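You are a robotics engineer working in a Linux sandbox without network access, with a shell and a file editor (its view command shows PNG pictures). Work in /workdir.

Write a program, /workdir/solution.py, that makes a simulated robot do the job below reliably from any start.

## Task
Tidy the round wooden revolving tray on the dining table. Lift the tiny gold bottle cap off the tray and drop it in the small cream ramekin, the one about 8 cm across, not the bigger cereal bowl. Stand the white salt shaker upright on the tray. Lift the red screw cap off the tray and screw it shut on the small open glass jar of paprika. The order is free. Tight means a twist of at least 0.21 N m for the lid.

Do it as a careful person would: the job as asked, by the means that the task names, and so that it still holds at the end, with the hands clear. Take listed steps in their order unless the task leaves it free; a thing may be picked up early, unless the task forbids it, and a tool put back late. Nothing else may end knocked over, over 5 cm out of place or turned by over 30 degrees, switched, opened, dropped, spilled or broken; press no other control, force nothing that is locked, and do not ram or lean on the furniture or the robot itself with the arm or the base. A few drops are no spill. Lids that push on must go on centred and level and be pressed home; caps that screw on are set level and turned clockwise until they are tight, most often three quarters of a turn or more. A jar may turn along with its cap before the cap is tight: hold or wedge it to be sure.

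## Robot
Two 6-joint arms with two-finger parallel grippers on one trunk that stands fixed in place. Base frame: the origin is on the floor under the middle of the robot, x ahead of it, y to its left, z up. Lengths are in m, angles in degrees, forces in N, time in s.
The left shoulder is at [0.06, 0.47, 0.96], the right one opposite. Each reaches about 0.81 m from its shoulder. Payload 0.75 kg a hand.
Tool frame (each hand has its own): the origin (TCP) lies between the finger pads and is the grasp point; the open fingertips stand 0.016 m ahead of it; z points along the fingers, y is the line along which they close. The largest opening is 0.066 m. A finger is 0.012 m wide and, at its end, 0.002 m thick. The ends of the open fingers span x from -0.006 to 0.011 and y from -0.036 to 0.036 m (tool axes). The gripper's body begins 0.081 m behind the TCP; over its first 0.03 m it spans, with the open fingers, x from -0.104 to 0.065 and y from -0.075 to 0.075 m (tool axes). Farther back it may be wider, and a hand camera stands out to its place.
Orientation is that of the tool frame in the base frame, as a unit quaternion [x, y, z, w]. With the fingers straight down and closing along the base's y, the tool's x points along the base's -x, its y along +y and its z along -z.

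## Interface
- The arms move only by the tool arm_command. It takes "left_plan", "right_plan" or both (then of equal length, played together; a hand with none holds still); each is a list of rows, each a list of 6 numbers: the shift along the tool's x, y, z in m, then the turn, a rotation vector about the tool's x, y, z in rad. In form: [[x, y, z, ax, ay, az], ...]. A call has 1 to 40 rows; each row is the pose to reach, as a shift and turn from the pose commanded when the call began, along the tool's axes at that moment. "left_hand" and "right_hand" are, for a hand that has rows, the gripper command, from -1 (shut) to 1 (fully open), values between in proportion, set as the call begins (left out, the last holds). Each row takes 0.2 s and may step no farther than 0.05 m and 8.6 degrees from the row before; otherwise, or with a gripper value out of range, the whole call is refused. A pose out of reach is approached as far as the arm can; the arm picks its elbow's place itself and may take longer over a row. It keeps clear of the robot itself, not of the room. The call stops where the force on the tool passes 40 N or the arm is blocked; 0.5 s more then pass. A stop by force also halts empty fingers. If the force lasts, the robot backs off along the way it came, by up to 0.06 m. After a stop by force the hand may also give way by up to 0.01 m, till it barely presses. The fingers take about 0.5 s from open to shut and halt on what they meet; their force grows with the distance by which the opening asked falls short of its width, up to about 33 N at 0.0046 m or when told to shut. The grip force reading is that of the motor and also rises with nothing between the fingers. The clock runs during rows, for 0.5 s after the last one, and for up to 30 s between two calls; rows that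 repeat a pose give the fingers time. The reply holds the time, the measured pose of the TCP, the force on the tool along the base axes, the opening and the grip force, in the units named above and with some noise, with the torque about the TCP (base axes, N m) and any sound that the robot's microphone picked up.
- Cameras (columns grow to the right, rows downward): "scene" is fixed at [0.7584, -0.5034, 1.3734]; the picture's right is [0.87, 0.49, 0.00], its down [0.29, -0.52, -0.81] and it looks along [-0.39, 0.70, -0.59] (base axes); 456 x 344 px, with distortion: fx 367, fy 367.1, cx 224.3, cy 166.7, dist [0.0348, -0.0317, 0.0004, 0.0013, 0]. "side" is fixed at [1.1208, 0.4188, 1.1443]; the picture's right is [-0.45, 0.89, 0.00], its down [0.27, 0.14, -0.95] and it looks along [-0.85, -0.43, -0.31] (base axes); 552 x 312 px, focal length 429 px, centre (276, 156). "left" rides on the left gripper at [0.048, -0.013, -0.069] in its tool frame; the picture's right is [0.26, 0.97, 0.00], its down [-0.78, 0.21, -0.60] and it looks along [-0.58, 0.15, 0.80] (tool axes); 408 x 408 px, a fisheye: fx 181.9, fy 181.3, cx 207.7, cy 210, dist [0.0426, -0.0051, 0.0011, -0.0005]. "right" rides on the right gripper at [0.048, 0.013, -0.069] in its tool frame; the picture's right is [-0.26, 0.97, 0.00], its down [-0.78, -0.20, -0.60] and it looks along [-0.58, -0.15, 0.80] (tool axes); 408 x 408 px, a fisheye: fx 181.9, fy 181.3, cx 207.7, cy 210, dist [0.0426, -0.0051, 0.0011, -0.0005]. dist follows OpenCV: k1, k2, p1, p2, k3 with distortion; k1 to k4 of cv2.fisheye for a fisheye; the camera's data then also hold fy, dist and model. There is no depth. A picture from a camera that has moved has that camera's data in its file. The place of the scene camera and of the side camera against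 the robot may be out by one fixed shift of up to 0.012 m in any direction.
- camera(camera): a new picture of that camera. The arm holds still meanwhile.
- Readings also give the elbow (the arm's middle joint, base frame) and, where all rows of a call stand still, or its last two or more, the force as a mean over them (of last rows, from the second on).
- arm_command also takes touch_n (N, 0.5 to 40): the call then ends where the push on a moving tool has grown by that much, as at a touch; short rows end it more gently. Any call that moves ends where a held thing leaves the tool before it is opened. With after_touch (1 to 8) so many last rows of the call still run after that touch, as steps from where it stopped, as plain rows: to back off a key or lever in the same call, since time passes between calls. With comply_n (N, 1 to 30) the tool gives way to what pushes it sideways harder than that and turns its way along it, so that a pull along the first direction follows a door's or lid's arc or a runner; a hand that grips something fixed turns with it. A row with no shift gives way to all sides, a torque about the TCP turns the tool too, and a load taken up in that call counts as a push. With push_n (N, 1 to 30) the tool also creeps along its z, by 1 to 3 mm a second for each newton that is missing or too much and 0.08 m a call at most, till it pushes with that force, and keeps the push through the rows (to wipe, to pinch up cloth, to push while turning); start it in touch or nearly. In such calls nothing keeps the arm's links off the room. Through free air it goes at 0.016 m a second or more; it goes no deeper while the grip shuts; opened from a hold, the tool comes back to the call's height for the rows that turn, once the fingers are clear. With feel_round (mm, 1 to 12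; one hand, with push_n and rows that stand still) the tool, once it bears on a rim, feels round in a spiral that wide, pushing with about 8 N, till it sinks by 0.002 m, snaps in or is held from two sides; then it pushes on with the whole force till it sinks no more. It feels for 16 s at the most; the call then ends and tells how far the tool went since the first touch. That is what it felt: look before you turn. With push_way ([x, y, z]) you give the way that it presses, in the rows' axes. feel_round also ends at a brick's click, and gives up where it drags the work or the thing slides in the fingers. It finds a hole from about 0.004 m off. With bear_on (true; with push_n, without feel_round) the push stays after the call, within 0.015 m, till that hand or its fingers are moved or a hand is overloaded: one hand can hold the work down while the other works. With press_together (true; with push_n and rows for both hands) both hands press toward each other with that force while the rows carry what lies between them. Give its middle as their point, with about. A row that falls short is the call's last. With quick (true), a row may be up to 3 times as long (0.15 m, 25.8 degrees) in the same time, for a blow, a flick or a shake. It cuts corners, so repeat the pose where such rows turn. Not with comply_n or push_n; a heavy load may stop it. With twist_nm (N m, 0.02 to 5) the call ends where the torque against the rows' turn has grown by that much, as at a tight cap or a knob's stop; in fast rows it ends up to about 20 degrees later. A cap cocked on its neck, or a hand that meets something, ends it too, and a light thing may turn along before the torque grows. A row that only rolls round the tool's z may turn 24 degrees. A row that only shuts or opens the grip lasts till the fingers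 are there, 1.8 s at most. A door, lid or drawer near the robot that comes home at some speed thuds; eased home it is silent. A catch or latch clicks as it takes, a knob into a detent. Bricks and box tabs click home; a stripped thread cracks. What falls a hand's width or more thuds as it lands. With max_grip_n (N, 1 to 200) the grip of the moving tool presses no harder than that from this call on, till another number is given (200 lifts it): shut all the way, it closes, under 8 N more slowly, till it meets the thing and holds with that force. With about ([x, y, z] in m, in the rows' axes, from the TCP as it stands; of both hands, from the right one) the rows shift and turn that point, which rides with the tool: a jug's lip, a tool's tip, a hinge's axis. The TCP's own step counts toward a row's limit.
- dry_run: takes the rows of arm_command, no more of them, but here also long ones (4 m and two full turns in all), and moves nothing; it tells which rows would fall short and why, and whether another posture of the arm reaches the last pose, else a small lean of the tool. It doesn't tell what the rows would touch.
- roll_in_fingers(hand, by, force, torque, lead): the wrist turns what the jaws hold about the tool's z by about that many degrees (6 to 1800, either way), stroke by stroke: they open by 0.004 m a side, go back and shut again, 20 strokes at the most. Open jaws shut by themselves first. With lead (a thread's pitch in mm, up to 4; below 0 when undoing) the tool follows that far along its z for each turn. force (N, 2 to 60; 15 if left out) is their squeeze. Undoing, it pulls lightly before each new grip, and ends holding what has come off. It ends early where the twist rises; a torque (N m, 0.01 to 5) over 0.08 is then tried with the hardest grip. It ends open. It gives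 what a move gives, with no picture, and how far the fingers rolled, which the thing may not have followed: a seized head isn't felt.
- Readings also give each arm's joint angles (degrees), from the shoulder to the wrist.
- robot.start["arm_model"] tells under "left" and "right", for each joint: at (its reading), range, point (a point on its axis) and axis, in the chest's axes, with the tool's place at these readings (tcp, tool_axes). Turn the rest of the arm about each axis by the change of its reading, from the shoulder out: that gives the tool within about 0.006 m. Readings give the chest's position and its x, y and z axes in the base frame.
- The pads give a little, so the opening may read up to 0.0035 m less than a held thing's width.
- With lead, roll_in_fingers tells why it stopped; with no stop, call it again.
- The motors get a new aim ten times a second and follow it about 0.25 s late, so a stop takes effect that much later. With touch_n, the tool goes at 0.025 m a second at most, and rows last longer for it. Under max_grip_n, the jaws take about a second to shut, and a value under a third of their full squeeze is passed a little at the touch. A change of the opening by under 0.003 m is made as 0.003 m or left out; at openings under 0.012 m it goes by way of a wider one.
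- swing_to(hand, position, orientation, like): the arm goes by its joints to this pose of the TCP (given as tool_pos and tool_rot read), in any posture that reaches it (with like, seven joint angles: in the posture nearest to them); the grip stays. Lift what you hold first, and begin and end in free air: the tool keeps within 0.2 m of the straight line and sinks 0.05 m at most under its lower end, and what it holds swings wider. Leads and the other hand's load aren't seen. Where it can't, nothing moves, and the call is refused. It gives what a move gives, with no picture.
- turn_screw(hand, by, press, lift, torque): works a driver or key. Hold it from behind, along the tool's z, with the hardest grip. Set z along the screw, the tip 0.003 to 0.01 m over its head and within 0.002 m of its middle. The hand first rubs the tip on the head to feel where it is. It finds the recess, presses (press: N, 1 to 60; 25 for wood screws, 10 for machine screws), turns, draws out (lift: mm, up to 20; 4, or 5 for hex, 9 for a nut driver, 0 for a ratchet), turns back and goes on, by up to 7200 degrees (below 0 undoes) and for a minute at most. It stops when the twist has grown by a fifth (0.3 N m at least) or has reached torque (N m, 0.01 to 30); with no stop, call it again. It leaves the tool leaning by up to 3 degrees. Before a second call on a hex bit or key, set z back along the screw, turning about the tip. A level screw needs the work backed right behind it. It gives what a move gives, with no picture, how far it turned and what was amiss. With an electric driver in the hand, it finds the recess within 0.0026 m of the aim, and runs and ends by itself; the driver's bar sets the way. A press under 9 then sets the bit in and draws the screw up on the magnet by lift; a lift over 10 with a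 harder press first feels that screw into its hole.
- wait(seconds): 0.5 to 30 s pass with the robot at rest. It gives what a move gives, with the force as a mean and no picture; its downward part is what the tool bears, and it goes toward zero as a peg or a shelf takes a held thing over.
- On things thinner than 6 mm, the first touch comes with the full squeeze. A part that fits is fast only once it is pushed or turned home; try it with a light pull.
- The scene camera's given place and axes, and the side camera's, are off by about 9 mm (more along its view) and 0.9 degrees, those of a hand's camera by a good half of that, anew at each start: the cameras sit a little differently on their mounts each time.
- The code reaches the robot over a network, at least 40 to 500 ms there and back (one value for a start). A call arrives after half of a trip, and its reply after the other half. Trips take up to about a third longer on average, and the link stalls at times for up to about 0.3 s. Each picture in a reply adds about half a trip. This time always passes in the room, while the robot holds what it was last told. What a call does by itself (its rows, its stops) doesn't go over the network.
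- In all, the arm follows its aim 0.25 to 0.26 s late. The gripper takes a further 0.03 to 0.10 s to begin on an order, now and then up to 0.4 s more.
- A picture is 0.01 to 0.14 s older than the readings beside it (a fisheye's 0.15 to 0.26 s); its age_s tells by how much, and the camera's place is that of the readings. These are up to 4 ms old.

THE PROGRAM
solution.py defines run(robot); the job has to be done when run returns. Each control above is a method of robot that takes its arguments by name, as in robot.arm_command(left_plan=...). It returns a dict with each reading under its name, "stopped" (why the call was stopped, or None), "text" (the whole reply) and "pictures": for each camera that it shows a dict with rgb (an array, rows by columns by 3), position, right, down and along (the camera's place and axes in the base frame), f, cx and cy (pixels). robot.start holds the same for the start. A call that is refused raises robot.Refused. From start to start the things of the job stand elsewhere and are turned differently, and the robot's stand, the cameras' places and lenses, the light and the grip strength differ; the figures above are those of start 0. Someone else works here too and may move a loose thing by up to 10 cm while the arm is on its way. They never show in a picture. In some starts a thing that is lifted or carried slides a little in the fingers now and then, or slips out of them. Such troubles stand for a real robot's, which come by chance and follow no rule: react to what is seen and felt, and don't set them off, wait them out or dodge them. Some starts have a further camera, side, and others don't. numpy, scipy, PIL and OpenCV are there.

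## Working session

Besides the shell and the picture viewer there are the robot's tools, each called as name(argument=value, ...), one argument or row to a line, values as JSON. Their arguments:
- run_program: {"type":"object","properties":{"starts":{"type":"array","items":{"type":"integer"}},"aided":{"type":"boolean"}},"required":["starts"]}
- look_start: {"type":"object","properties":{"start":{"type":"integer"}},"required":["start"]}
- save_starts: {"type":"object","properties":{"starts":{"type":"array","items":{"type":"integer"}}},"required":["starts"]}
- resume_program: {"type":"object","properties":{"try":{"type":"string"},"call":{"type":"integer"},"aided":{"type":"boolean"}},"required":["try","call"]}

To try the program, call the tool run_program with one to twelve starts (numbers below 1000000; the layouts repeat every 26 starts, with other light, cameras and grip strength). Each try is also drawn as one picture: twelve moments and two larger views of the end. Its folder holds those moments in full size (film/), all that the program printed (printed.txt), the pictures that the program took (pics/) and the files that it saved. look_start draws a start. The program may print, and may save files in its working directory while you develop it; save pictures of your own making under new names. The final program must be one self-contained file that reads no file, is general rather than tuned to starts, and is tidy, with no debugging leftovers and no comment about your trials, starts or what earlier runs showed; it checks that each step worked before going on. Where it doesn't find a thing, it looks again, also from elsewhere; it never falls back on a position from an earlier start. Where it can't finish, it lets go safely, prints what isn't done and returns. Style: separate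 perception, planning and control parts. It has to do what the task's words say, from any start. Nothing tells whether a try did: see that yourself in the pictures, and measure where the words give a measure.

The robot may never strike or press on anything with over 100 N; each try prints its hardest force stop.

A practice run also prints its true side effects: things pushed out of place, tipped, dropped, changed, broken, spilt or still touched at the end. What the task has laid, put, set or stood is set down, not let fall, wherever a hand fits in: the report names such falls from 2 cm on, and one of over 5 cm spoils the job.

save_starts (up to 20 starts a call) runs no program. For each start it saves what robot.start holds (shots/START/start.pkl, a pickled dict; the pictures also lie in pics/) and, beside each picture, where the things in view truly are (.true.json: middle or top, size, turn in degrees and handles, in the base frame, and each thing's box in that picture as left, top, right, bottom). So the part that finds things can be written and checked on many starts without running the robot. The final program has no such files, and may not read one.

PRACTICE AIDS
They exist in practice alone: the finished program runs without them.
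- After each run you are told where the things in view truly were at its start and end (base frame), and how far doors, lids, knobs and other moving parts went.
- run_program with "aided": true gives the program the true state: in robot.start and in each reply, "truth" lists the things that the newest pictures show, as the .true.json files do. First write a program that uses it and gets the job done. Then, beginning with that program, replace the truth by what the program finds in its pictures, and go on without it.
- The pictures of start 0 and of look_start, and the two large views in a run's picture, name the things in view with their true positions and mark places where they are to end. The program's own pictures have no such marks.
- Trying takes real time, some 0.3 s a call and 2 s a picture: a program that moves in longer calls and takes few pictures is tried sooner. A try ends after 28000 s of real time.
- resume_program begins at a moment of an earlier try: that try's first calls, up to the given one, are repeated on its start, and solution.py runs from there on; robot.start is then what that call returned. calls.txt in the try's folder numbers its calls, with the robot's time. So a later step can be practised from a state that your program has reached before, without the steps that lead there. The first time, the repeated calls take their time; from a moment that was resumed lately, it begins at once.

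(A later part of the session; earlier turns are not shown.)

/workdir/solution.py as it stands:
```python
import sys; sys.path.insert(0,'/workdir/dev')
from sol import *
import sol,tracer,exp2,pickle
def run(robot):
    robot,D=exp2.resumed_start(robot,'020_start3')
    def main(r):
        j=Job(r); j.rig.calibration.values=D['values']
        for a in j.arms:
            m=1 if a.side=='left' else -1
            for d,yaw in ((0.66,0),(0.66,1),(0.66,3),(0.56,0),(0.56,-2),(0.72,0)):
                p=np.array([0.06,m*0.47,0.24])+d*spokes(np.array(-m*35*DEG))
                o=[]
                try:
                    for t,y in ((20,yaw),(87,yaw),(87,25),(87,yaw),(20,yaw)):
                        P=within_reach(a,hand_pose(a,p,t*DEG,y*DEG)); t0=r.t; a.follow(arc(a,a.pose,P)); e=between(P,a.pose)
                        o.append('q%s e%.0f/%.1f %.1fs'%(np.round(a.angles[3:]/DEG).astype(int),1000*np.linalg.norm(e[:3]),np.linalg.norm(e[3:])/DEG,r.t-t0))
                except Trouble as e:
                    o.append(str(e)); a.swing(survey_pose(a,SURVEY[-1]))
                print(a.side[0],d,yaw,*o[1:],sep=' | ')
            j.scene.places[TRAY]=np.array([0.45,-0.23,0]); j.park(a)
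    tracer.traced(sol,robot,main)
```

```bash
cd /workdir/dev; cat src/f_ctrl.py
```

```text
# ======================================================================================
# Control
# ======================================================================================

class Friction:
    """How far a joint's command must lie beyond its angle: a sag, and a lag along the way it moves.

    Both are learnt, joint by joint, from where moves in free air end.
    """

    SAG = np.array([0.0, -1.2, -0.2, 0.0, -0.1, 0.0]) * DEG
    LAG = np.array([0.12, 1.05, 0.35, 0.15, 0.18, 0.18]) * DEG

    def __init__(self):
        self.state = np.c_[self.SAG, self.LAG]
        self.doubt = np.array([np.diag([(0.5 * DEG) ** 2, (0.25 * lag) ** 2]) for lag in self.LAG])
        self.way = np.zeros(6)

    def head(self, step):
        """Notes a step of the joints; gives the way in which each now bears, from -1 to 1."""
        self.way = np.clip(self.way + step / (0.08 * DEG), -1, 1)
        return self.way

    def offset(self, way):
        return self.state[:, 0] + self.state[:, 1] * way

    def unsettle(self, sag, lag=0.0):
        self.doubt[:, 0, 0] += sag ** 2
        self.doubt[:, 1, 1] += lag ** 2

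    def learn(self, shortfall, travel):
        self.unsettle((0.04 + travel) * self.LAG + 0.02 * DEG, (0.02 + 0.4 * travel) * self.LAG)
        for joint in np.flatnonzero(np.abs(self.way) == 1):
            slope, doubt = np.array([1.0, self.way[joint]]), self.doubt[joint]
            gain = doubt @ slope / (slope @ doubt @ slope + ((0.08 + travel) * DEG) ** 2)
            self.state[joint] += gain * np.clip(shortfall[joint], -2 * self.LAG[joint], 2 * self.LAG[joint])
            doubt -= np.outer(gain, slope @ doubt)
        self.state[:, 1] = np.clip(self.state[:, 1], 0.4 * self.LAG, 2 * self.LAG)


class Arm:
    """One arm, spoken to in true poses."""

    STIFFNESS = np.array([40.0, 170.0, 150.0, 10.0, 35.0, 10.0])    # of the joints, in N m a radian

    def __init__(self, rig, side):
        self.rig, self.side = rig, side
        self.chain = rig.calibration.chains[side]
        self.friction = Friction()
        self.aim = self._read_pose()    # the pose last commanded, as the motors reckon it
        self.eye = None                 # the camera's place in the tool frame
        self.load = None

    def _reading(self, name):
        return np.array(self.rig.readings[f"{self.side}_{name}"], float)

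    def _read_pose(self):
        return make_pose(self._reading("tool_pos"), Rotation.from_quat(self._reading("tool_rot")).as_matrix())

    @property
    def angles(self):
        return self.chain.blend(self._read_pose(), self._reading("joint angles")[self.chain.index] * DEG)

    @property
    def pose(self):
        return self.rig.calibration.tool_pose(self.side, self.angles)

    @property
    def shoulder(self):
        return carry(self.rig.calibration.to_table(self.side), self.chain.shoulder)

    @property
    def gap(self):
        return float(self._reading("finger_gap"))

    @property
    def twist(self):
        """The torque on the tool against a clockwise roll."""
        return float(-self._reading("torque") @ self.pose[:3, 2])

    def resume(self):
        """After a stop the arm is commanded to where it stands."""
        self.aim = self._read_pose()
        self.friction.unsettle(0.5 * Friction.LAG)

    def angles_for(self, pose, near):
        zeros = self.rig.calibration.zeros(self.side)
        return self.chain.solve(inverse(self.rig.calibration.to_table(self.side)) @ pose, near + zeros) - zeros

    def posture_for(self, pose):
        """The joint angles for pose with the elbow bent upward and the forearm rolled as little as can be."""
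        down, left = wrist_bends(self, pose)
        towards = heading((0, 0), wrist_from_shoulder(self, pose)) * self.chain.axes[0, 2]
        return self.angles_for(pose, np.array([towards, 0, 90 * DEG, 0, np.copysign(np.hypot(down, left), down), 0]))

    def reading_error(self, pose):
        """How far from the hand's true place the motors reckon its body, at pose."""
        read = self.rig.calibration.to_table(self.side) @ self.chain.forward(self.posture_for(pose))[0]
        return carry(read, -0.09 * UP) - carry(pose, -0.09 * UP)

    def swing(self, pose):
        """Goes to pose joint by joint, which also leads out of a full stretch and through a straight wrist."""
        angles, like = self.posture_for(pose), np.zeros(7)
        aim, like[self.chain.index] = self.chain.forward(angles)[0], angles / DEG
        self.friction.head(angles - self.angles)
        self.friction.unsettle(0.3 * Friction.LAG)
        self.rig.call("swing_to", {self: aim}, hand=self.side, position=aim[:3, 3].tolist(), like=like.tolist(),
                      orientation=Rotation.from_matrix(aim[:3, :3]).as_quat().tolist())

    def commands(self, poses, press):
        """The motor poses that bring the tool through the poses, pressing down with a force; the last joint angles."""
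        friction, path = self.friction, [self.angles]
        for pose in poses:
            path.append(self.angles_for(pose, path[-1]))
        before = friction.way
        offsets = [friction.offset((before + friction.head(path[1] - path[0])) / 2)]
        offsets += [friction.offset(friction.head(end - start)) for start, end in zip(path, path[1:])]
        rows = [self.chain.forward(angles + offset - press * self.chain.slopes(angles)[1][2] / self.STIFFNESS)[0]
                for angles, offset in zip(path, offsets)]
        return self._spaced(rows + rows[-1:]), path[-1]

    def _spaced(self, commands):
        """The commands with more in between, so that no row is too long."""
        result, last = [], self.aim
        for command in commands:
            step = between(last, command)
            count = int(max(np.linalg.norm(step[:3]) / 0.049, np.linalg.norm(step[3:]) / (8.5 * DEG))) + 1
            result += [nudged(last, step * (k + 1) / count) for k in range(count)]
            last = command
        return result

    def rows(self, commands):
        steps = [inverse(self.aim) @ command for command in commands]
        return [np.r_[step[:3, 3], rotvec_of(step[:3, :3])].tolist() for step in steps]

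    def follow(self, poses):
        """Goes through the poses in free air."""
        self.rig.move({self: poses})

    def go(self, pose, step=0.02):
        """Goes straight to pose in free air."""
        self.follow(line(self.pose, pose, step))

    def creep(self, poses):
        """Goes to each pose in turn, so that each move corrects the one before."""
        for pose in poses:
            self.go(pose)

    def work(self, poses, press=0.0):
        """Goes through the poses in touch with something, pressing down with a force."""
        self.rig.play({self: self.commands(poses, press)[0]})

    def lower_to_touch(self, pose, depth):
        """Goes down in short steps through pose and on by depth at most; tells whether something has stopped the tool."""
        heights = np.arange(self.pose[2, 3] - pose[2, 3], -depth - 0.003, -0.003)[1:]
        commands = self.commands([raised(pose, height) for height in heights], 0.0)[0]
        self.rig.play({self: commands[:-len(heights)]})
        for command in commands[-len(heights):-1]:
            height = self.pose[2, 3]
            self.rig.play({self: [command] * 2})
            if height - self.pose[2, 3] < 0.001:
                return True
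        return False

    def relax(self):
        """Commands the joints to where they stand, so that they bear neither way against their friction."""
        self.friction.way = np.zeros(6)
        self.rig.play({self: self._spaced([self.chain.forward(self.angles + self.friction.offset(0))[0]])})

    def roll(self, angle, advance):
        """Rolls the hand clockwise about its fingers and moves it along them."""
        self.rig.play({self: self._spaced([self.aim @ make_pose(advance * UP, turn(angle * UP))])})

    def settle(self, pose, within=0.001, tries=4):
        """Corrects the command until the tool truly stands at pose, in free air."""
        for _ in range(tries):
            error = between(self.pose, pose)
            if np.linalg.norm(error[:3] * (1, 1, 0.5)) < within and np.linalg.norm(error[3:]) < 10 * within:
                return
            self.go(pose)

    def grip(self, gap):
        """Opens or shuts the fingers to gap while the arm stands."""
        self.rig.play({self: [self.aim] * 2}, **{f"{self.side}_hand": float(np.clip(2 * gap / FULL_GAP - 1, -1, 1))})

    def holds(self, shape):
        """Whether the shut fingers stand as far apart as the thing is wide."""
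        return 1.3 * shape.radius < self.gap < 2 * shape.radius + 0.004

    def check_load(self):
        if self.load and not self.holds(self.load.shape):
            raise Trouble(f"the {self.load.shape.name} slipped out of the fingers")

    def look(self):
        view = self.rig.picture(self.side)
        self.place_view(view, self.angles, self.gap)
        return view

    def place_view(self, view, angles, gap):
        """Puts a picture taken at these joint angles where its camera truly was."""
        tool = self.rig.calibration.tool_pose(self.side, angles)
        view.pose = self.rig.calibration.camera_pose(self.side, angles, view.pose)
        view.hide_hand(tool, gap)
        self.eye = carry(inverse(tool), view.eye)


class Rig:
    """The robot: its readings, its calibration and its two arms."""

    CHUNK = 40

    def __init__(self, robot):
        self.robot = robot
        self.readings = dict(robot.start)
        chest = np.array(robot.start["chest position"])
        self.calibration = Calibration({side: Chain(robot.start["arm_model"][side], chest) for side in SIDES})
        self.arms = {side: Arm(self, side) for side in SIDES}

    def picture(self, camera):
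        return View(self.robot.camera(camera=camera)["pictures"][camera])

    def move(self, paths):
        """Takes arms along their paths together, through free air."""
        for tries_left in (2, 1, 0):
            starts = {arm: arm.pose for arm in paths}
            plans = {arm: arm.commands(poses, 0.0) for arm, poses in paths.items()}
            try:
                self.play({arm: plan[0] for arm, plan in plans.items()})
                break
            except ForceStop:
                # Near a straight elbow the joints' friction alone can read as a push; a real one stops it again.
                if not (tries_left and any(arm.angles[2] < 60 * DEG for arm in paths)):
                    raise
                paths = {arm: poses[np.argmin([np.linalg.norm(between(arm.pose, pose)) for pose in poses]):]
                         for arm, poses in paths.items()}
        for arm, (_, angles) in plans.items():
            arm.friction.learn(angles - arm.angles, np.linalg.norm(between(starts[arm], arm.pose)[:3]))

    def play(self, commands, **options):
        """Plays lists of motor poses, one for each arm that is to move."""
        count = max(map(len, commands.values()))
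        commands = {arm: poses + poses[-1:] * (count - len(poses)) for arm, poses in commands.items()}
        for first in range(0, count, self.CHUNK):
            parts = {arm: poses[first:first + self.CHUNK] for arm, poses in commands.items()}
            plans = {f"{arm.side}_plan": arm.rows(part) for arm, part in parts.items()}
            self.call("arm_command", {arm: part[-1] for arm, part in parts.items()}, **plans, **options)

    def call(self, control, aims, **arguments):
        """Makes a call that moves arms to new aims."""
        try:
            reply = getattr(self.robot, control)(**arguments)
        except self.robot.Refused as refusal:
            raise Trouble(f"a move was refused ({refusal})") from refusal
        self.readings.update(reply)
        stop = reply["stopped"] or next((key for key in reply if "out of reach" in key), None)
        for arm, aim in aims.items():
            if stop:
                arm.resume()
            else:
                arm.aim = aim
        if stop:
            raise (ForceStop if "passed its limit" in stop else Trouble)(f"a move was stopped ({stop})")
```

```bash
cd /workdir/dev; cat src/g_job.py; cat devsol.py tracer.py tr.sh build.sh
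```

```text
# ======================================================================================
# The job
# ======================================================================================

class Handler:
    """Finding, taking and leaving things, each with its check."""

    def __init__(self, robot):
        self.rig, self.scene = Rig(robot), Scene()
        self.arms = list(self.rig.arms.values())
        self.tray_turn = 0.0

    # ---- moving ----

    def other(self, arm):
        return next(other for other in self.arms if other is not arm)

    def travel(self, arm, goal):
        """Takes the hand to goal, over whatever stands in the way."""
        top, over = self.scene.route(arm, goal)
        if top[2, 3] > arm.pose[2, 3] + 0.003:
            arm.go(top)
        arm.follow(arc(arm, top, over, 0.025 if arm.load else 0.04))
        if over[2, 3] > goal[2, 3] + 0.003:
            arm.go(goal)
        arm.check_load()

    def park(self, arm):
        home = survey_pose(arm, SURVEY[-1])
        if wrist_bends(arm, arm.pose)[0] < LEAST_BEND / 2 or arm.angles[4] < 0:
            arm.go(within_reach(arm, raised(arm.pose, max(0.22 - arm.pose[2, 3], 0))))
            arm.swing(home)
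        elif np.linalg.norm(between(arm.pose, home)[:3]) > 0.05:
            self.travel(arm, home)

    # ---- looking ----

    def survey_shots(self):
        """Moves both hands over the table; gives their pictures with the joint angles, as read."""
        shots = []
        for stop in SURVEY:
            self.rig.move({arm: arc(arm, arm.pose, survey_pose(arm, stop)) for arm in self.arms})
            shots += [(arm.side, arm.angles, self.rig.picture(arm.side)) for arm in self.arms]
        return shots

    def placed(self, shots):
        for side, angles, view in shots:
            self.rig.arms[side].place_view(view, angles, self.rig.arms[side].gap)
        return [view for _, _, view in shots]

    def note(self, shape, views):
        """Notes where on the whole table many pictures show a thing; tells whether they do."""
        place, score = self.scene.best_place(shape, views, Scene.MIDDLE, Scene.HALF, 0.002)
        if score > 0.45 * shape.convincing:
            self.scene.places[shape] = place
        return score > 0.45 * shape.convincing

    def survey(self):
        """Calibrates the arms and cameras, and notes where everything stands."""
        for arm in self.arms:
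            if arm.angles[2] < 30 * DEG:
                arm.swing(survey_pose(arm, SURVEY[0]))
        shots = self.survey_shots()
        if self.rig.calibration.fit(shots) < 300:
            raise Trouble("the hand cameras show too little to calibrate by")
        views = self.placed(shots)
        if not self.note(TRAY, views):
            raise Trouble("the tray is not to be seen")
        for shape in (LID, RAMEKIN, SHAKER, JAR, CAP):
            self.note(shape, views)
        grid = level_grid(Scene.MIDDLE, Scene.HALF, 0.005)
        inside = 0.005 * table_margin(views, grid, self.scene.places[TRAY]) > JAR.radius + 0.018
        self.scene.standing_room = grid[::2, ::2][inside[::2, ::2]]

    def spot(self, shape, view, reach=0.125):
        """Notes where one picture shows a thing, near where it was last seen; gives that place or None."""
        expected = self.scene.places[shape]
        place, score = self.scene.best_place(shape, [view], expected, (reach, reach), 0.001)
        if place is None or score < shape.convincing * (0.6 if apart(place, expected) < 0.012 else 1):
            return None
        self.scene.places[shape] = place
        return place

    def look_round(self, shape, arm):
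        """Looks for a thing from several sides above where it was last seen; tells whether it is there."""
        for yaw in (0, 70, -70):
            self.travel(arm, within_reach(arm, hand_pose(arm, self.scene.places[shape] + 0.2 * UP, 0, yaw * DEG)))
            if self.spot(shape, arm.look(), 0.16) is not None:
                return True
        return False

    def search(self, shape, arm=None):
        """Finds a thing that is not where it was, first near by, then all over the table."""
        if arm and self.look_round(shape, arm):
            return
        self.scene.places.pop(shape, None)
        if any(arm.load for arm in self.arms):
            raise Trouble(f"the {shape.name} is not where it was")
        for arm in self.arms:
            self.park(arm)
        if not self.note(shape, self.placed(self.survey_shots())):
            raise Trouble(f"the {shape.name} is not to be seen")

    def whereabouts(self, shape):
        if shape not in self.scene.places:
            self.search(shape)
        return self.scene.places[shape]

    def confirm(self, shape, arm, place, within):
        """Whether a thing that the hand has just left is seen standing at place."""
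        self.travel(arm, lookout(arm, arm.pose, place[2] + shape.height + 0.07 - arm.pose[2, 3]))
        seen = self.spot(shape, arm.look()) is not None or self.look_round(shape, arm)
        return seen and apart(self.scene.places[shape], place) < within

    # ---- taking and leaving ----

    def approach(self, shape, plan):
        """Brings an open hand close to a thing, looking anew on the way; gives the choice that plan makes for it."""
        close, searches = BITES[shape].look, 0
        height = far = max(close, 0.09)
        for _ in range(10):
            expected = self.whereabouts(shape)
            choice = plan(expected)
            if self.turn_nearer(expected, choice):
                height = far
                continue
            if not choice:
                raise Trouble(f"no hand gets at the {shape.name}")
            self.park(self.other(choice.arm))
            self.travel(choice.arm, lookout(choice.arm, choice.pose, height))
            place = self.spot(shape, choice.arm.look())
            if place is None:
                searches += 1
                if searches > 2:
                    break
                self.search(shape, choice.arm)
            elif height == close and np.linalg.norm(place - expected) < 0.006:
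                return choice._replace(pose=make_pose(place - expected) @ choice.pose)
            height = close if place is not None and apart(place, expected) < 0.02 else far
        raise Trouble(f"the {shape.name} is not found twice in one place")

    def pick(self, shape, plan):
        """Grips a thing; for a flat one the fingertips first feel for what it lies on."""
        choice = self.approach(shape, plan)
        arm, pose, place = choice.arm, choice.pose, self.scene.places[shape]
        if shape.height < 0.02:
            arm.creep(raised(pose, height) for height in (0.018, 0.011))
            if not arm.lower_to_touch(pose, 0.016):
                raise Trouble(f"the fingertips met nothing beside the {shape.name}")
            tips = carry(arm.pose, [(x, 0, FINGERTIPS) for x in (-0.006, 0.006)])
            self.rig.calibration.felt(arm.side, tips[:, 2].min() - place[2])
        else:
            arm.creep(backed(arm, pose, distance) for distance in (0.06, 0.025, 0.01, 0.0))
        arm.grip(0)
        if not arm.holds(shape):
            raise Trouble(f"the fingers missed the {shape.name}")
        del self.scene.places[shape]
        arm.load = Load(shape, place, stance(arm, pose)[3], wrist_bends(arm, pose),
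                        arm.pose[2, 3] - place[2], inverse(arm.pose) @ make_pose(place))
        return choice

    def withdraw(self, arm, gap=FULL_GAP):
        """Opens the hand and draws it back."""
        arm.grip(gap)
        arm.load = None
        arm.go(backed(arm, arm.pose, 0.06))
        if gap < FULL_GAP:
            arm.grip(FULL_GAP)

    def land(self, arm, pose):
        """Lowers the held thing through pose until it stands, and lets go of it."""
        shape = arm.load.shape
        if not arm.lower_to_touch(pose, 0.02):
            raise Trouble(f"the {shape.name} met nothing to stand on")
        place = carry(arm.pose, arm.load.foot[:3, 3])
        self.scene.places[shape] = np.r_[place[:2], self.scene.ground(place)]
        self.withdraw(arm)

    def set_down(self, arm, place):
        """Carries the held thing to place and stands it there."""
        choice = self.scene.leave(arm, place)
        if not choice:
            raise Trouble(f"there is no room to set the {arm.load.shape.name} down")
        pose = raised(choice.pose, place[2] + arm.load.hang - choice.pose[2, 3])
        self.travel(arm, raised(pose, 0.03))
        arm.creep(raised(pose, height) for height in (0.02, 0.012))
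        self.land(arm, pose)

    def let_go(self):
        """Frees both hands safely, the higher one first; what one still holds is set down."""
        for arm in sorted(self.arms, key=lambda arm: -arm.pose[2, 3]):
            load = arm.load
            if load and arm.holds(load.shape):
                if load.shape is CAPPED_JAR:
                    self.land(arm, raised(arm.pose, -0.004))
                else:
                    self.set_down(arm, load.origin)
            elif load or arm.gap < FULL_GAP - 0.003:
                if load:
                    self.scene.places[load.shape] = arm.pose[:3, 3] * (1, 1, 0)
                arm.relax()
                self.withdraw(arm, FULL_GAP if load else HOLD_GAP)
        for arm in sorted(self.arms, key=lambda arm: -arm.pose[2, 3]):
            self.park(arm)

    # ---- the revolving tray ----

    def turn_tray(self, angle):
        """Takes the tray round anticlockwise with a light press of the shut fingertips."""
        choice = cheapest(self.scene.tray_stroke(arm, angle) for arm in self.arms)
        if not choice:
            raise Trouble("no hand can turn the tray")
        arm, tray = choice.arm, self.scene.places[TRAY]
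        self.park(self.other(arm))
        self.travel(arm, raised(choice.pose, 0.04))
        arm.grip(0.004)
        arm.go(raised(choice.pose, 0.012))
        if not arm.lower_to_touch(choice.pose, 0.014):
            raise Trouble("the fingertips did not meet the tray")
        poses = [raised(pose, arm.pose[2, 3] - choice.pose[2, 3]) for pose in choice.detail]
        arm.work([arm.pose], press=4)
        arm.work(poses, press=4)
        arm.go(raised(arm.pose, 0.04))
        arm.grip(FULL_GAP)
        self.tray_turn += angle
        for shape, place in self.scene.places.items():
            if place[2] > 0:
                self.scene.places[shape] = carry(swivel(tray, angle * UP), place)

    def turn_nearer(self, place, choice):
        """Turns the tray if a thing on it is hard to get at and can be brought nearer; tells whether it did."""
        tray = self.scene.places[TRAY]
        if place[2] == 0 or apart(place, tray) < 0.02 or (choice and choice.cost < 36):
            return False
        shoulder = min((arm.shoulder for arm in self.arms), key=lambda shoulder: apart(shoulder, tray))
        angle = wrap(heading(tray, shoulder) - heading(tray, place))
        if abs(angle) < 25 * DEG:
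            return False
        self.turn_tray(np.clip(angle, -90 * DEG, 90 * DEG))
        return True

    def turn_tray_back(self):
        while abs(wrap(self.tray_turn)) > 5 * DEG:
            self.turn_tray(np.clip(-wrap(self.tray_turn), -90 * DEG, 90 * DEG))


class Job(Handler):
    """The three steps of the job."""

    # Where to aim, relative to the jar's mouth as seen, each time the red cap has landed on the rim.
    PECKS = np.vstack([np.zeros((2, 3)), 0.0013 * spokes(np.array([0, 180, 60, 240, 120, 300]) * DEG),
                       0.0024 * spokes(np.array([30, 210, 90, 270, 150, 330]) * DEG)])
    SNUG, TIGHT = 0.15, 0.38    # twists in N m, read at the wrist
    THREAD_LEAD = 0.0046 / (2 * np.pi)

    def __init__(self, robot):
        super().__init__(robot)
        self.jar_home = None
        self.lid_turn = 0.0
        self.lid_tight = False

    # ---- the red cap ----

    def close_jar(self):
        if not self.lid_tight:
            if CAPPED_JAR not in self.scene.places:
                self.seat_lid()
            holder = self.hold_jar()
            self.screw(self.other(holder), holder)
            self.let_go()
        if apart(self.whereabouts(CAPPED_JAR), self.jar_home) > 0.015:
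            self.shift_jar(self.jar_home)
        arm = min(self.arms, key=lambda arm: apart(arm.shoulder, self.jar_home))
        if not (self.look_round(CAPPED_JAR, arm) and apart(self.scene.places[CAPPED_JAR], self.jar_home) < 0.03):
            raise Trouble("the jar does not stand in its place")

    def seat_lid(self):
        """Fetches the red cap and sets it level over the jar's neck."""
        jar = self.whereabouts(JAR)
        arm = self.pick(LID, lambda place: cheapest(
            self.scene.transfer(arm, LID, place, [jar + JAR.height * UP], 39) for arm in self.arms)).arm
        for offset in self.PECKS:
            jar, seat = self.aim_at_mouth(arm)
            seat = make_pose(offset) @ seat
            self.travel(arm, raised(seat, 0.022))
            arm.creep(raised(seat, height) for height in (0.016, 0.011, 0.006))
            arm.lower_to_touch(seat, 0.019)
            if arm.pose[2, 3] < seat[2, 3] - 0.006:
                self.scene.places[CAPPED_JAR] = self.scene.places.pop(JAR)
                self.jar_home = jar if self.jar_home is None else self.jar_home
                self.lid_turn = 0.0
                self.withdraw(arm)
                return
            arm.go(raised(seat, 0.02))
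        raise Trouble("the red cap does not go over the jar's neck")

    def aim_at_mouth(self, arm):
        """Measures the jar and the held red cap in one picture; gives the jar's place and the pose with rim on rim."""
        for _ in range(6):
            expected = self.scene.places[JAR]
            seat = self.scene.leave(arm, expected + JAR.height * UP)
            overlook = seat and self.scene.overlook(arm, expected, seat.pose)
            if not overlook:
                raise Trouble("the hand with the red cap does not get at the jar")
            self.travel(arm, overlook.pose)
            arm.settle(overlook.pose, 0.002, tries=1)
            view = arm.look()
            if self.spot(JAR, view) is None:
                self.search(JAR, arm)
                continue
            jar = jar_axis(view, self.scene.places[JAR])
            if jar is None or apart(jar, view.eye) > 0.004:
                continue
            lid = lid_from_above(view, arm.pose @ arm.load.foot)
            if lid is None:
                raise Trouble("the red cap has shifted in the fingers")
            self.scene.places[JAR] = jar
            foot = carry(inverse(arm.pose), lid[:3, 3])
            return jar, make_pose(jar + JAR.height * UP - carry(seat.pose, foot)) @ seat.pose
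        raise Trouble("the jar's mouth is not seen clearly")

    def shift_jar(self, goal):
        """Moves the jar to goal, gripped by its body and kept just above the table."""
        arm = self.pick(CAPPED_JAR, lambda place: cheapest(self.scene.shift(arm, place, goal) for arm in self.arms)).arm
        start, take = arm.load.origin, arm.pose
        way = self.scene.jar_way(start, goal)
        if way is None:
            raise Trouble("the jar's way is blocked")
        poses = [make_pose(point - start) @ take for point in way]
        arm.go(raised(take, 0.007))
        arm.follow([raised(pose, 0.007) for pose in poses[1:]])
        arm.check_load()
        self.land(arm, poses[-1])

    def hold_jar(self):
        """Has one hand take the jar from the side, where the other can get at it from above; gives that hand."""
        for patience in (12, 20, 40):
            station = self.scene.station(self.arms, patience)
            if not station or station.detail is None:
                break
            self.shift_jar(station.detail)
        if not station or station.detail is not None:
            raise Trouble("there is no place where both hands get at the jar")
        holder, ready = station.arm, backed(station.arm, station.pose, 0.06)
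        self.park(self.other(holder))
        holder.swing(within_reach(holder, raised(ready, 0.12)))
        holder.grip(HOLD_GAP)
        holder.go(ready)
        expected = make_pose(self.scene.places[CAPPED_JAR] + (CAPPED_JAR.height - LID.height) * UP)
        lid = lid_from_beside(holder.look(), expected)
        if lid is None:
            self.park(holder)
            self.search(CAPPED_JAR, self.other(holder))
            raise Trouble("the second hand does not see the jar")
        pose = make_pose(np.clip(lid[:3, 3] - expected[:3, 3], (-1, -1, -0.005), (1, 1, 0.005))) @ station.pose
        holder.creep(backed(holder, pose, distance) for distance in (0.045, 0.025, 0.01, 0.0))
        holder.relax()
        holder.grip(0)
        if not holder.holds(JAR):
            raise Trouble("the second hand missed the jar")
        return holder

    def screw(self, arm, holder):
        """Turns the red cap on the held jar clockwise, stroke by stroke, until it is tight."""
        jar = self.scene.places[CAPPED_JAR]
        first, last = screwing_stroke(arm, jar, holder)
        self.travel(arm, within_reach(arm, raised(screwing_pose(arm, jar, first), 0.04)))
        arm.grip(SCREW_GAP)
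        while self.lid_turn < 900 * DEG:
            grid, scores = score_places(CAPPED_JAR, [arm.look()], jar, (0.02, 0.02), 0.0005)
            if scores.max() < 0.6 * CAPPED_JAR.convincing:
                raise Trouble("the red cap is not seen on the held jar")
            jar = self.scene.places[CAPPED_JAR] = grid.reshape(-1, 3)[scores.argmax()]
            pose = raised(screwing_pose(arm, jar, first), -min(self.lid_turn * self.THREAD_LEAD, 0.003))
            arm.creep(raised(pose, height) for height in (0.018, 0.008, 0.0))
            arm.grip(0)
            if not arm.holds(LID):
                raise Trouble("the fingers missed the red cap on the held jar")
            arm.roll(0, 0.004)
            while stance(arm, arm.pose)[4] > last + 8 * DEG:
                angle = (16 if arm.twist < self.SNUG else 4) * DEG
                arm.roll(angle, angle * self.THREAD_LEAD)
                self.lid_turn += angle
                if arm.twist > self.TIGHT:
                    self.lid_tight = True
                    return
            arm.relax()
            arm.grip(SCREW_GAP)
            arm.go(raised(arm.pose, 0.025))
            arm.follow(arc(arm, arm.pose, within_reach(arm, raised(screwing_pose(arm, jar, first), 0.035))))
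        raise Trouble("the red cap does not get tight")

    # ---- the bottle cap ----

    def drop_cap(self):
        self.whereabouts(RAMEKIN)
        drops = {arm: self.scene.drop(arm) for arm in self.arms}
        arm = self.pick(CAP, lambda place: cheapest(
            self.scene.grip(arm, CAP, place, tilt) for arm in self.arms if drops[arm] for tilt in tilts_to(42))).arm
        for _ in range(5):
            expected, choice = self.scene.places[RAMEKIN], self.scene.drop(arm)
            if not choice:
                raise Trouble("the hand with the bottle cap does not get at the ramekin")
            self.travel(arm, lookout(arm, choice.pose, 0.06))
            place = self.spot(RAMEKIN, arm.look())
            if place is None:
                self.search(RAMEKIN, arm)
            elif apart(place, expected) < 0.012:
                break
        else:
            raise Trouble("the ramekin is not found twice in one place")
        pose = make_pose(place - expected) @ choice.pose
        arm.creep(raised(pose, height) for height in (0.03, 0.012, 0.0))
        arm.grip(0.04)
        arm.load = None
        arm.go(raised(pose, 0.03))
        arm.grip(FULL_GAP)
        self.travel(arm, lookout(arm, pose, 0.1))
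        if gold_share(arm.look(), place) < 0.01:
            self.scene.places[CAP] = place
            raise Trouble("the bottle cap is not in the ramekin")
        self.turn_tray_back()

    # ---- the salt shaker ----

    def stand_shaker(self):
        middle = self.scene.places[TRAY] + TRAY_FLOOR * UP
        choice = self.pick(SHAKER, lambda place: cheapest(self.scene.transfer(
            arm, SHAKER, place, [middle + offset * spokes(heading(middle, arm.shoulder)) for offset in (0, 0.03, 0.055)],
            72) for arm in self.arms))
        self.set_down(choice.arm, choice.detail)
        if not self.confirm(SHAKER, choice.arm, middle, 0.072):
            raise Trouble("the salt shaker does not stand on the tray")


def attempt(job, step, tries):
    """Does a step, freeing the hands and trying again after trouble; gives the last trouble if it stays undone."""
    for _ in range(tries):
        try:
            step()
            return None
        except Trouble as trouble:
            last = trouble
        for _ in range(3):
            try:
                job.let_go()
                break
            except Trouble:
                continue
    return last


def run(robot):
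    job = Job(robot)
    steps = ((job.close_jar, "the red cap is not screwed shut on the jar"),
             (job.drop_cap, "the bottle cap is not in the ramekin"),
             (job.stand_shaker, "the salt shaker does not stand on the tray"))
    job.survey()
    for step, undone in steps:
        trouble = attempt(job, step, 4)
        if trouble:
            print(f"Not done: {undone}, because {trouble}.")
    job.let_go()
import sys; sys.path.insert(0,'/workdir/dev')
import sol, tracer
def run(robot):
    tracer.traced(sol,robot)
"""dev only: wraps the program with a call log and a trace"""
import sys,pickle,functools,traceback,copy,time
sys.path.insert(0,'/workdir/dev')
import numpy as np
np.set_printoptions(precision=1,suppress=True,linewidth=220)
K={'tray':'middle of the revolving tray','bottle cap':'bottle cap','red cap':'lid','jar':'spice jar','capped jar':'spice jar','ramekin':'ramekin','salt shaker':'salt shaker'}
class Rec:
    def __init__(s,robot,out):
        s.r=robot; s.start=robot.start; s.Refused=robot.Refused; s.log=[('start',{},robot.start)]; s.truth={}; s.seen(robot.start); s.out=out; s.t=0; s.job=None; s.extra=[]
    def seen(s,r):
        for t in r.get('truth') or []: s.truth[t['name']]=t
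    def __getattr__(s,n):
        f=getattr(s.r,n)
        def g(**kw):
            try: r=f(**kw)
            except Exception as e:
                s.out('  ! %s refused: %s'%(n,e)); raise
            s.log.append((n,kw,r)); s.seen(r); s.t=r.get('time',s.t)
            s.extra.append((len(s.log)-1,dict(s.job.rig.calibration.height_errors) if s.job else {}))
            o=[]
            for side in ('left','right'):
                if side+'_plan' in kw or kw.get('hand')==side:
                    try:
                        a=s.job.rig.arms[side]; s.job.rig.readings.update(r); P=a.pose; st=s.S.stance(a,P)
                        o.append('%s p%s t%.0f y%.0f l%.0f F%s T%.2f g%.1f'%(side[0],P[:3,3]*1000,*(st[3:]/s.S.DEG),np.round(r[side+'_force']).astype(int),a.twist,a.gap*1000))
                    except Exception as e: o.append(repr(e))
            opts={k:v for k,v in kw.items() if not k.endswith('_plan')}
            rows=max([len(v) for k,v in kw.items() if k.endswith('_plan')],default=0)
            notes=[(k,v) for k,v in r.items() if 'reach' in k or 'sound' in k or 'heard' in k]
            s.out('  [%d %.1fs] %s%s %s %s %s %s'%(len(s.log)-1,s.t,n[:3],rows or '',{k:(round(v,2) if isinstance(v,float) else v) for k,v in opts.items() if not isinstance(v,list)} or '',' | '.join(o),('STOP '+r['stopped'][:90]) if r.get('stopped') else '',notes or ''))
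            return r
        return g
def show(S,v):
    if isinstance(v,S.Shape): return v.name
    if isinstance(v,S.Arm): return v.side
    if isinstance(v,S.Choice): return 'Choice(%.0f %s t%.0f y%.0f)'%(v.cost,v.arm.side,*(S.stance(v.arm,v.pose)[3:5]/S.DEG))
    if isinstance(v,np.ndarray) and v.shape==(4,4): return 'P'+str(v[:3,3]*1000)
    if isinstance(v,np.ndarray) and v.shape==(3,): return str(v*1000)
    if isinstance(v,(float,np.floating)): return '%.3f'%v
    if isinstance(v,tuple) and not hasattr(v,'_fields'): return '('+' '.join(show(S,x) for x in v)+')'
    if isinstance(v,(bool,np.bool_,int,str,type(None))): return str(v)
    return '.'
def traced(S,robot,main=None):
    f=open('trace.txt','w'); depth=[0]
    def out(t): f.write(' '*depth[0]+t+'\n'); f.flush()
    rec=Rec(robot,out); rec.S=S
    def wrap(owner,name,quiet=False):
        g=getattr(owner,name)
        @functools.wraps(g)
        def h(*a,**k):
            t='%s(%s)'%(name,' '.join(x for x in (show(S,x) for x in a) if x!='.'))
            if not quiet: out('> '+t); depth[0]+=1
            try: r=g(*a,**k)
            except S.Trouble as e:
                if not quiet: depth[0]-=1
                if not getattr(e,'told',0): e.told=1; out('TROUBLE in %s: %s'%(t,e)); print('[%d] T: %s'%(len(rec.log)-1,e))
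                raise
            if not quiet: depth[0]-=1
            if quiet or r is not None:
                extra=''
                if name=='best_place':
                    tr=rec.truth.get(K.get(a[1].name)); t='best_place(%s)'%a[1].name
                    if tr and r[0] is not None: extra=' err %s'%((r[0][:2]-np.array(tr.get('centre',tr.get('top')))[:2])*1000)
                out('= %s -> %s%s'%(t if quiet else name,show(S,r),extra))
            return r
        setattr(owner,name,h)
    for c in (S.Handler,S.Job):
        for n,g in list(vars(c).items()):
            if callable(g) and not isinstance(g,staticmethod) and not n.startswith('_') and n not in ('other','placed','whereabouts','spot','note','turn_nearer'): wrap(c,n)
    wrap(S.Scene,'best_place',True); wrap(S.Scene,'station',True); wrap(S.Calibration,'fit',True)
    for n in getattr(S,'TRACE',('jar_axis','lid_from_above','lid_from_beside','gold_share','screwing_stroke')):
        if hasattr(S,n): wrap(S,n,True)
    init=S.Job.__init__
    def init2(self,r): rec.job=self; init(self,r)
    S.Job.__init__=init2
    try: (main or S.run)(rec)
    except Exception: out(traceback.format_exc()); print(traceback.format_exc()[-700:])
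    finally:
        print('calls',len(rec.log),'pics',sum(n=='camera' for n,_,_ in rec.log),'time %.0f'%rec.t)
        j=rec.job
        pickle.dump(dict(log=rec.log,extra=rec.extra,values=j.rig.calibration.values,places={k.name:v for k,v in j.scene.places.items()}),open('log.pkl','wb'))
#!/bin/bash
# tr.sh run first last : the trace between two calls
awk -v a=$2 -v b=$3 '{ if (match($0,/\[[0-9]+ [0-9.]+s\]/)) n=substr($0,RSTART+1,RLENGTH)+0; if (n>=a && n<=b) print }' /workdir/runs/$1/trace.txt | grep -v "> park\|cam {" | sed -E "s/^ +//; s/ +/ /g; s/\[ /[/g; s/'(left|right)_hand'/h/" | cut -c1-${4:-130}
#!/bin/bash
cd /workdir/dev; cat src/*.py > sol.py; python3 -c "import sol"
```

```bash
cd /workdir; dev/build.sh; cp dev/devsol.py solution.py; ls runs | tail -3
```

```text
022_start7
023_start7
024_start3
```

run_program(
  starts=[7,3],
  aided=true,
)

```text
start 7: the program ran to its end; ended at 422 s after 254 calls; force stops 0; side effects: none; picture: runs/025_start7/film.png
truly, at the start (base frame, m): bottle cap middle [0.573, 0.155, 0.78], turned 22.0 degrees; ramekin middle [0.292, 0.398, 0.77], turned -7.0 degrees; salt shaker middle [0.643, -0.113, 0.791], turned 141.0 degrees; middle of the revolving tray top [0.501, 0.135, 0.777], turned 45.0 degrees; spice jar middle [0.266, 0.197, 0.8], turned -97.0 degrees; lid middle [0.417, 0.149, 0.786], turned 45.0 degrees; revolving tray top middle [0.501, 0.135, 0.772], turned to -0.0 degrees (shut 0.0, open 360.0); blue dish cloth middle [0.621, 0.438, 0.751], its own corners [[0.843, 0.448, 0.751], [0.62, 0.652, 0.752], [0.41, 0.432, 0.751], [0.633, 0.227, 0.751]], 100% lying open
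truly, at the end (base frame, m): bottle cap middle [0.522, 0.266, 0.78], turned -73.0 degrees; ramekin middle [0.292, 0.398, 0.77], turned -7.0 degrees; salt shaker middle [0.47, 0.093, 0.818], turned 162.0 degrees; middle of the revolving tray top [0.516, 0.126, 0.777], turned 130.0 degrees; spice jar middle [0.264, 0.196, 0.8], turned -96.0 degrees; lid middle [0.264, 0.196, 0.845], turned 129.0 degrees
truly, parts that move: revolving tray top turns from 0 (shut) to 360 (open) degrees: -0 at the start, -1.5 to 91.8 on the way, 91.8 at the end
[167] T: the fingers missed the bottle cap
[197] T: the fingers missed the bottle cap
[213] T: the fingers missed the bottle cap
[229] T: the fingers missed the bottle cap
Not done: the bottle cap is not in the ramekin, because the fingers missed the bottle cap.
calls 255 pics 40 time 422

start 3: the program ran to its end; ended at 264 s after 184 calls; force stops 0; side effects: none; picture: runs/025_start3/film.png
truly, at the start (base frame, m): bottle cap middle [0.362, -0.273, 0.78], turned -41.0 degrees; ramekin middle [0.542, 0.026, 0.77], turned -174.0 degrees; salt shaker middle [0.39, -0.441, 0.791], turned -32.0 degrees; middle of the revolving tray top [0.45, -0.227, 0.777], turned 0.0 degrees; spice jar middle [0.341, -0.053, 0.8], turned 166.0 degrees; lid middle [0.4, -0.157, 0.786], turned 0.0 degrees; revolving tray top middle [0.45, -0.227, 0.772], turned to -0.0 degrees (shut 0.0, open 360.0)
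truly, at the end (base frame, m): bottle cap middle [0.545, 0.024, 0.759], turned 103.0 degrees; ramekin middle [0.542, 0.026, 0.77], turned -174.0 degrees; salt shaker middle [0.456, -0.223, 0.818], turned -4.0 degrees; middle of the revolving tray top [0.451, -0.227, 0.777], turned 3.0 degrees; spice jar middle [0.337, -0.057, 0.8], turned 165.0 degrees; mug middle [0.413, -0.696, 0.796], turned -160.0 degrees; revolving tray top middle [0.451, -0.227, 0.772], turned to 3.1 degrees (shut 0.0, open 360.0)
truly, parts that move: revolving tray top turns from 0 (shut) to 360 (open) degrees: -0 at the start, -1.2 to 3.2 on the way, 3.1 at the end
calls 185 pics 34 time 264
```

```bash
cd /workdir; ls runs | tail -4; dev/tr.sh 025_start7 135 200 150
```

```text
023_start7
024_start3
025_start3
025_start7
[135 215.1s] arm10 l p[258.8 197. 144.2] t-0 y160 l-0 F[0 0 -8] T0.01 g54.5 
[137 217.2s] arm4 l p[259.2 197. 123.5] t-0 y160 l-0 F[3 -1 6] T-0.05 g54.5 
[138 218.6s] arm3 l p[259.3 196.5 113. ] t0 y160 l0 F[0 1 4] T-0.01 g54.5 
[139 219.9s] arm3 l p[260.4 195.4 106.2] t0 y160 l0 F[2 -2 6] T-0.00 g54.5 
[140 221.8s] arm2 {h: -1.0} l p[260.7 195.6 106. ] t0 y160 l-0 F[1 2 6] T0.00 g38.0 
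[141 222.8s] arm1 l p[260.8 195.7 106. ] t0 y160 l-0 F[1 1 15] T-0.00 g38.0 
[142 224.0s] arm2 l p[260.7 195.5 105.8] t-0 y146 l-0 F[2 -1 19] T0.39 g38.0 
> let_go()
[143 225.0s] arm1 l p[260.7 195.5 105.9] t-0 y146 l-0 F[0 -3 -2] T0.03 g38.0 
> withdraw(left 0.060)
[144 226.3s] arm2 {h: 0.82} l p[260.9 195.7 106.1] t-0 y146 l-0 F[0 -2 -3] T-0.00 g60.0 
[145 228.3s] arm6 l p[260.5 196.6 166.3] t0 y146 l0 F[0 1 -9] T0.03 g60.0 
[146 229.5s] arm2 {h: 1.0} l p[261.6 195. 168.2] t-1 y146 l-0 F[2 -4 -5] T-0.00 g66.0 
[147 230.5s] arm1 r p[263.4 202.7 71. ] t85 y20 l0 F[-3 -7 4] T-0.00 g38.0 
> withdraw(right 0.060)
[148 231.8s] arm2 {h: 0.82} r p[263.4 202.7 71.1] t85 y20 l0 F[-5 -12 7] T-0.11 g60.0 
[149 233.8s] arm6 r p[266.9 152.4 90.3] t84 y22 l1 F[7 16 -13] T-0.11 g60.0 
[150 235.0s] arm2 {h: 1.0} r p[267. 151.8 90.4] t84 y22 l1 F[7 15 -13] T-0.13 g65.9 
> travel(left P[310. 470. 330.])
[151 238.6s] arm14 l p[307.8 466.3 332.9] t1 y0 l-1 F[1 -1 -8] T0.00 g66.0 
[152 241.2s] arm9 r p[270.6 151.2 218.4] t83 y22 l1 F[1 0 -10] T-0.05 g65.9 
[153 244.7s] swi {'hand': 'right'} r p[314. -469.7 324. ] t-1 y0 l-0 F[13 0 4] T-0.05 g65.9 
> look_round(capped jar left)
> travel(left P[259.4 196.2 200. ])
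[154 247.7s] arm11 l p[260.9 195.2 200.5] t-0 y0 l0 F[-6 10 -2] T0.03 g66.0 
= best_place(capped jar) -> ([259.4 198.2 0. ] 0.771) err [-4.6 2.2]
= look_round -> True
> drop_cap()
> pick(bottle cap)
> approach(bottle cap)
> travel(left P[568.3 157.1 132.8])
[156 251.8s] arm11 l p[568. 156.7 129.4] t9 y-1 l-0 F[-25 14 -1] T-0.02 g66.0 
= best_place(bottle cap) -> ([567. 160. 27.] 0.755) err [-6. 3.]
> travel(left P[565.8 160.7 82.9])
[158 254.1s] arm4 l p[565.2 159.5 81.1] t6 y-0 l-1 F[-11 7 3] T0.00 g66.0 
= best_place(bottle cap) -> ([567. 160. 27.] 0.800) err [-6. 3.]
= approach -> Choice(6 left t6 y0)
[160 256.3s] arm4 l p[566.5 159.9 65.2] t6 y-0 l-0 F[4 -3 4] T-0.02 g66.0 
[161 257.7s] arm3 l p[565.4 160.2 56.9] t6 y-0 l-0 F[5 -2 5] T0.02 g66.0 
[162 258.9s] arm2 l p[567.7 158.9 56.2] t6 y0 l-0 F[-23 14 2] T0.00 g66.0 
[163 260.1s] arm2 l p[566.3 159.5 52.2] t6 y0 l-0 F[6 -2 5] T0.01 g66.0 
[164 261.3s] arm2 l p[564.8 160.6 47.7] t6 y0 l-0 F[-3 4 3] T-0.01 g66.0 
[165 262.4s] arm2 l p[563.9 161.1 44.1] t6 y0 l-0 F[-2 2 4] T-0.00 g66.0 
[166 263.6s] arm2 l p[563.9 161. 43.1] t6 y0 l-0 F[-12 7 7] T-0.02 g66.0 
[167 265.2s] arm2 {h: -1.0} l p[565.1 161.1 43.6] t6 y0 l-0 F[-3 2 6] T-0.09 g0.0 
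TROUBLE in pick(bottle cap): the fingers missed the bottle cap
> let_go()
[168 266.2s] arm1 l p[564.8 161.3 43.7] t6 y0 l-0 F[-2 2 1] T0.03 g0.0 
> withdraw(left 0.060)
[169 268.1s] arm2 {h: 0.82} l p[561. 155.5 44. ] t6 y1 l-1 F[10 -9 2] T0.01 g59.3 
[170 270.1s] arm6 l p[556.2 158.5 91.5] t4 y1 l-1 F[-1 0 -8] T-0.02 g59.6 
[171 271.5s] arm2 {h: 1.0} l p[556.4 158.1 92.7] t5 y1 l-1 F[10 -6 -5] T-0.00 g65.6 
> travel(left P[310. 470. 330.])
[172 275.5s] arm16 l p[304.4 473. 330.4] t2 y-1 l-1 F[12 -1 5] T0.01 g65.6 
> drop_cap()
> pick(bottle cap)
> approach(bottle cap)
> travel(left P[565.8 160.7 132.9])
[173 279.9s] arm16 l p[565. 160.2 125.7] t5 y0 l0 F[-25 15 -2] T0.02 g65.6 
= best_place(bottle cap) -> ([637. 146. 27.] 0.744) err [-4. 1.]
> turn_tray(1.571)
> travel(left P[559.9 204.9 83. ])
[175 282.3s] arm4 l p[556. 205.5 79.9] t-1 y-0 l-0 F[26 -13 -4] T0.00 g65.6 
[176 283.9s] arm2 {h: -0.88} l p[556.1 205.6 80.2] t-1 y-0 l-0 F[16 -9 -4] T0.03 g3.7 
[177 285.5s] arm4 l p[558.8 205.1 59.7] t0 y0 l-0 F[4 -2 5] T0.01 g3.7 
[178 286.7s] arm2 l p[559.5 205.1 56.1] t0 y0 l-0 F[-5 2 5] T0.05 g3.7 
[179 287.9s] arm2 l p[558.5 206.1 49.1] t-1 y0 l0 F[-23 12 1] T-0.00 g3.7 
[180 289.0s] arm2 l p[558.3 206. 46. ] t-1 y0 l0 F[-13 8 4] T-0.03 g3.7 
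[181 290.2s] arm2 l p[558.5 205.7 43.3] t-1 y0 l0 F[-10 6 4] T-0.03 g3.7 
[182 291.4s] arm2 l p[559.7 204.6 43. ] t-0 y0 l0 F[-2 2 6] T-0.03 g3.7 
[183 292.7s] arm3 l p[560.7 204.3 42.7] t0 y0 l0 F[15 -8 16] T-0.06 g3.7 
[184 296.3s] arm14 l p[433.5 194.2 43.6] t-0 y-0 l0 F[12 -9 0] T0.02 g3.7 
[185 298.1s] arm5 l p[432.5 194.1 81. ] t-0 y0 l0 F[0 1 -9] T0.04 g3.7 
[186 299.7s] arm2 {h: 1.0} l p[432.2 193.4 82.4] t-0 y0 l-0 F[1 -2 -7] T-0.01 g65.5 
> travel(left P[492. 271. 133.])
[187 302.3s] arm8 l p[490.9 270.6 133.1] t0 y30 l-0 F[2 -2 -6] T0.02 g65.5 
= best_place(bottle cap) -> ([509. 276. 27.] 0.760) err [-3. 2.]
> travel(left P[509. 276. 83.])
[189 304.6s] arm4 l p[506.3 274. 80.5] t-0 y20 l-0 F[-16 6 3] T0.05 g65.5 
= best_place(bottle cap) -> ([508. 276. 27.] 0.699) err [-4. 2.]
= approach -> Choice(12 left t0 y20)
[191 306.6s] arm3 l p[507.5 274.7 61.4] t0 y20 l-0 F[4 -2 4] T0.03 g65.5 
[192 308.0s] arm3 l p[507.4 277. 54.5] t-0 y20 l-0 F[-6 2 4] T0.00 g65.5 
[193 309.2s] arm2 l p[507.2 276.8 49.6] t-0 y20 l0 F[-11 6 5] T0.08 g65.5 
[194 310.4s] arm2 l p[508. 275.6 46.9] t0 y20 l0 F[-2 2 4] T0.08 g65.5 
[195 311.6s] arm2 l p[507.5 276. 43.6] t-0 y20 l0 F[-10 5 5] T-0.01 g65.5 
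[196 312.8s] arm2 l p[509. 275.7 43.4] t0 y20 l0 F[3 0 9] T-0.02 g65.1 
[197 318.8s] arm2 {h: -1.0} l p[509.9 278.7 43.1] t0 y19 l0 F[3 2 10] T-0.32 g38.0 
TROUBLE in pick(bottle cap): the fingers missed the bottle cap
> let_go()
[198 319.7s] arm1 l p[509.8 278.6 43.2] t0 y19 l0 F[-5 3 -1] T-0.19 g37.8 
> withdraw(left 0.060)
[199 321.1s] arm2 {h: 0.82} l p[510.7 278.2 43.3] t0 y19 l0 F[5 -2 -2] T-0.03 g59.8 
[200 323.1s] arm6 l p[509.1 277.7 102.9] t0 y19 l-0 F[0 0 -9] T-0.04 g59.8 
```

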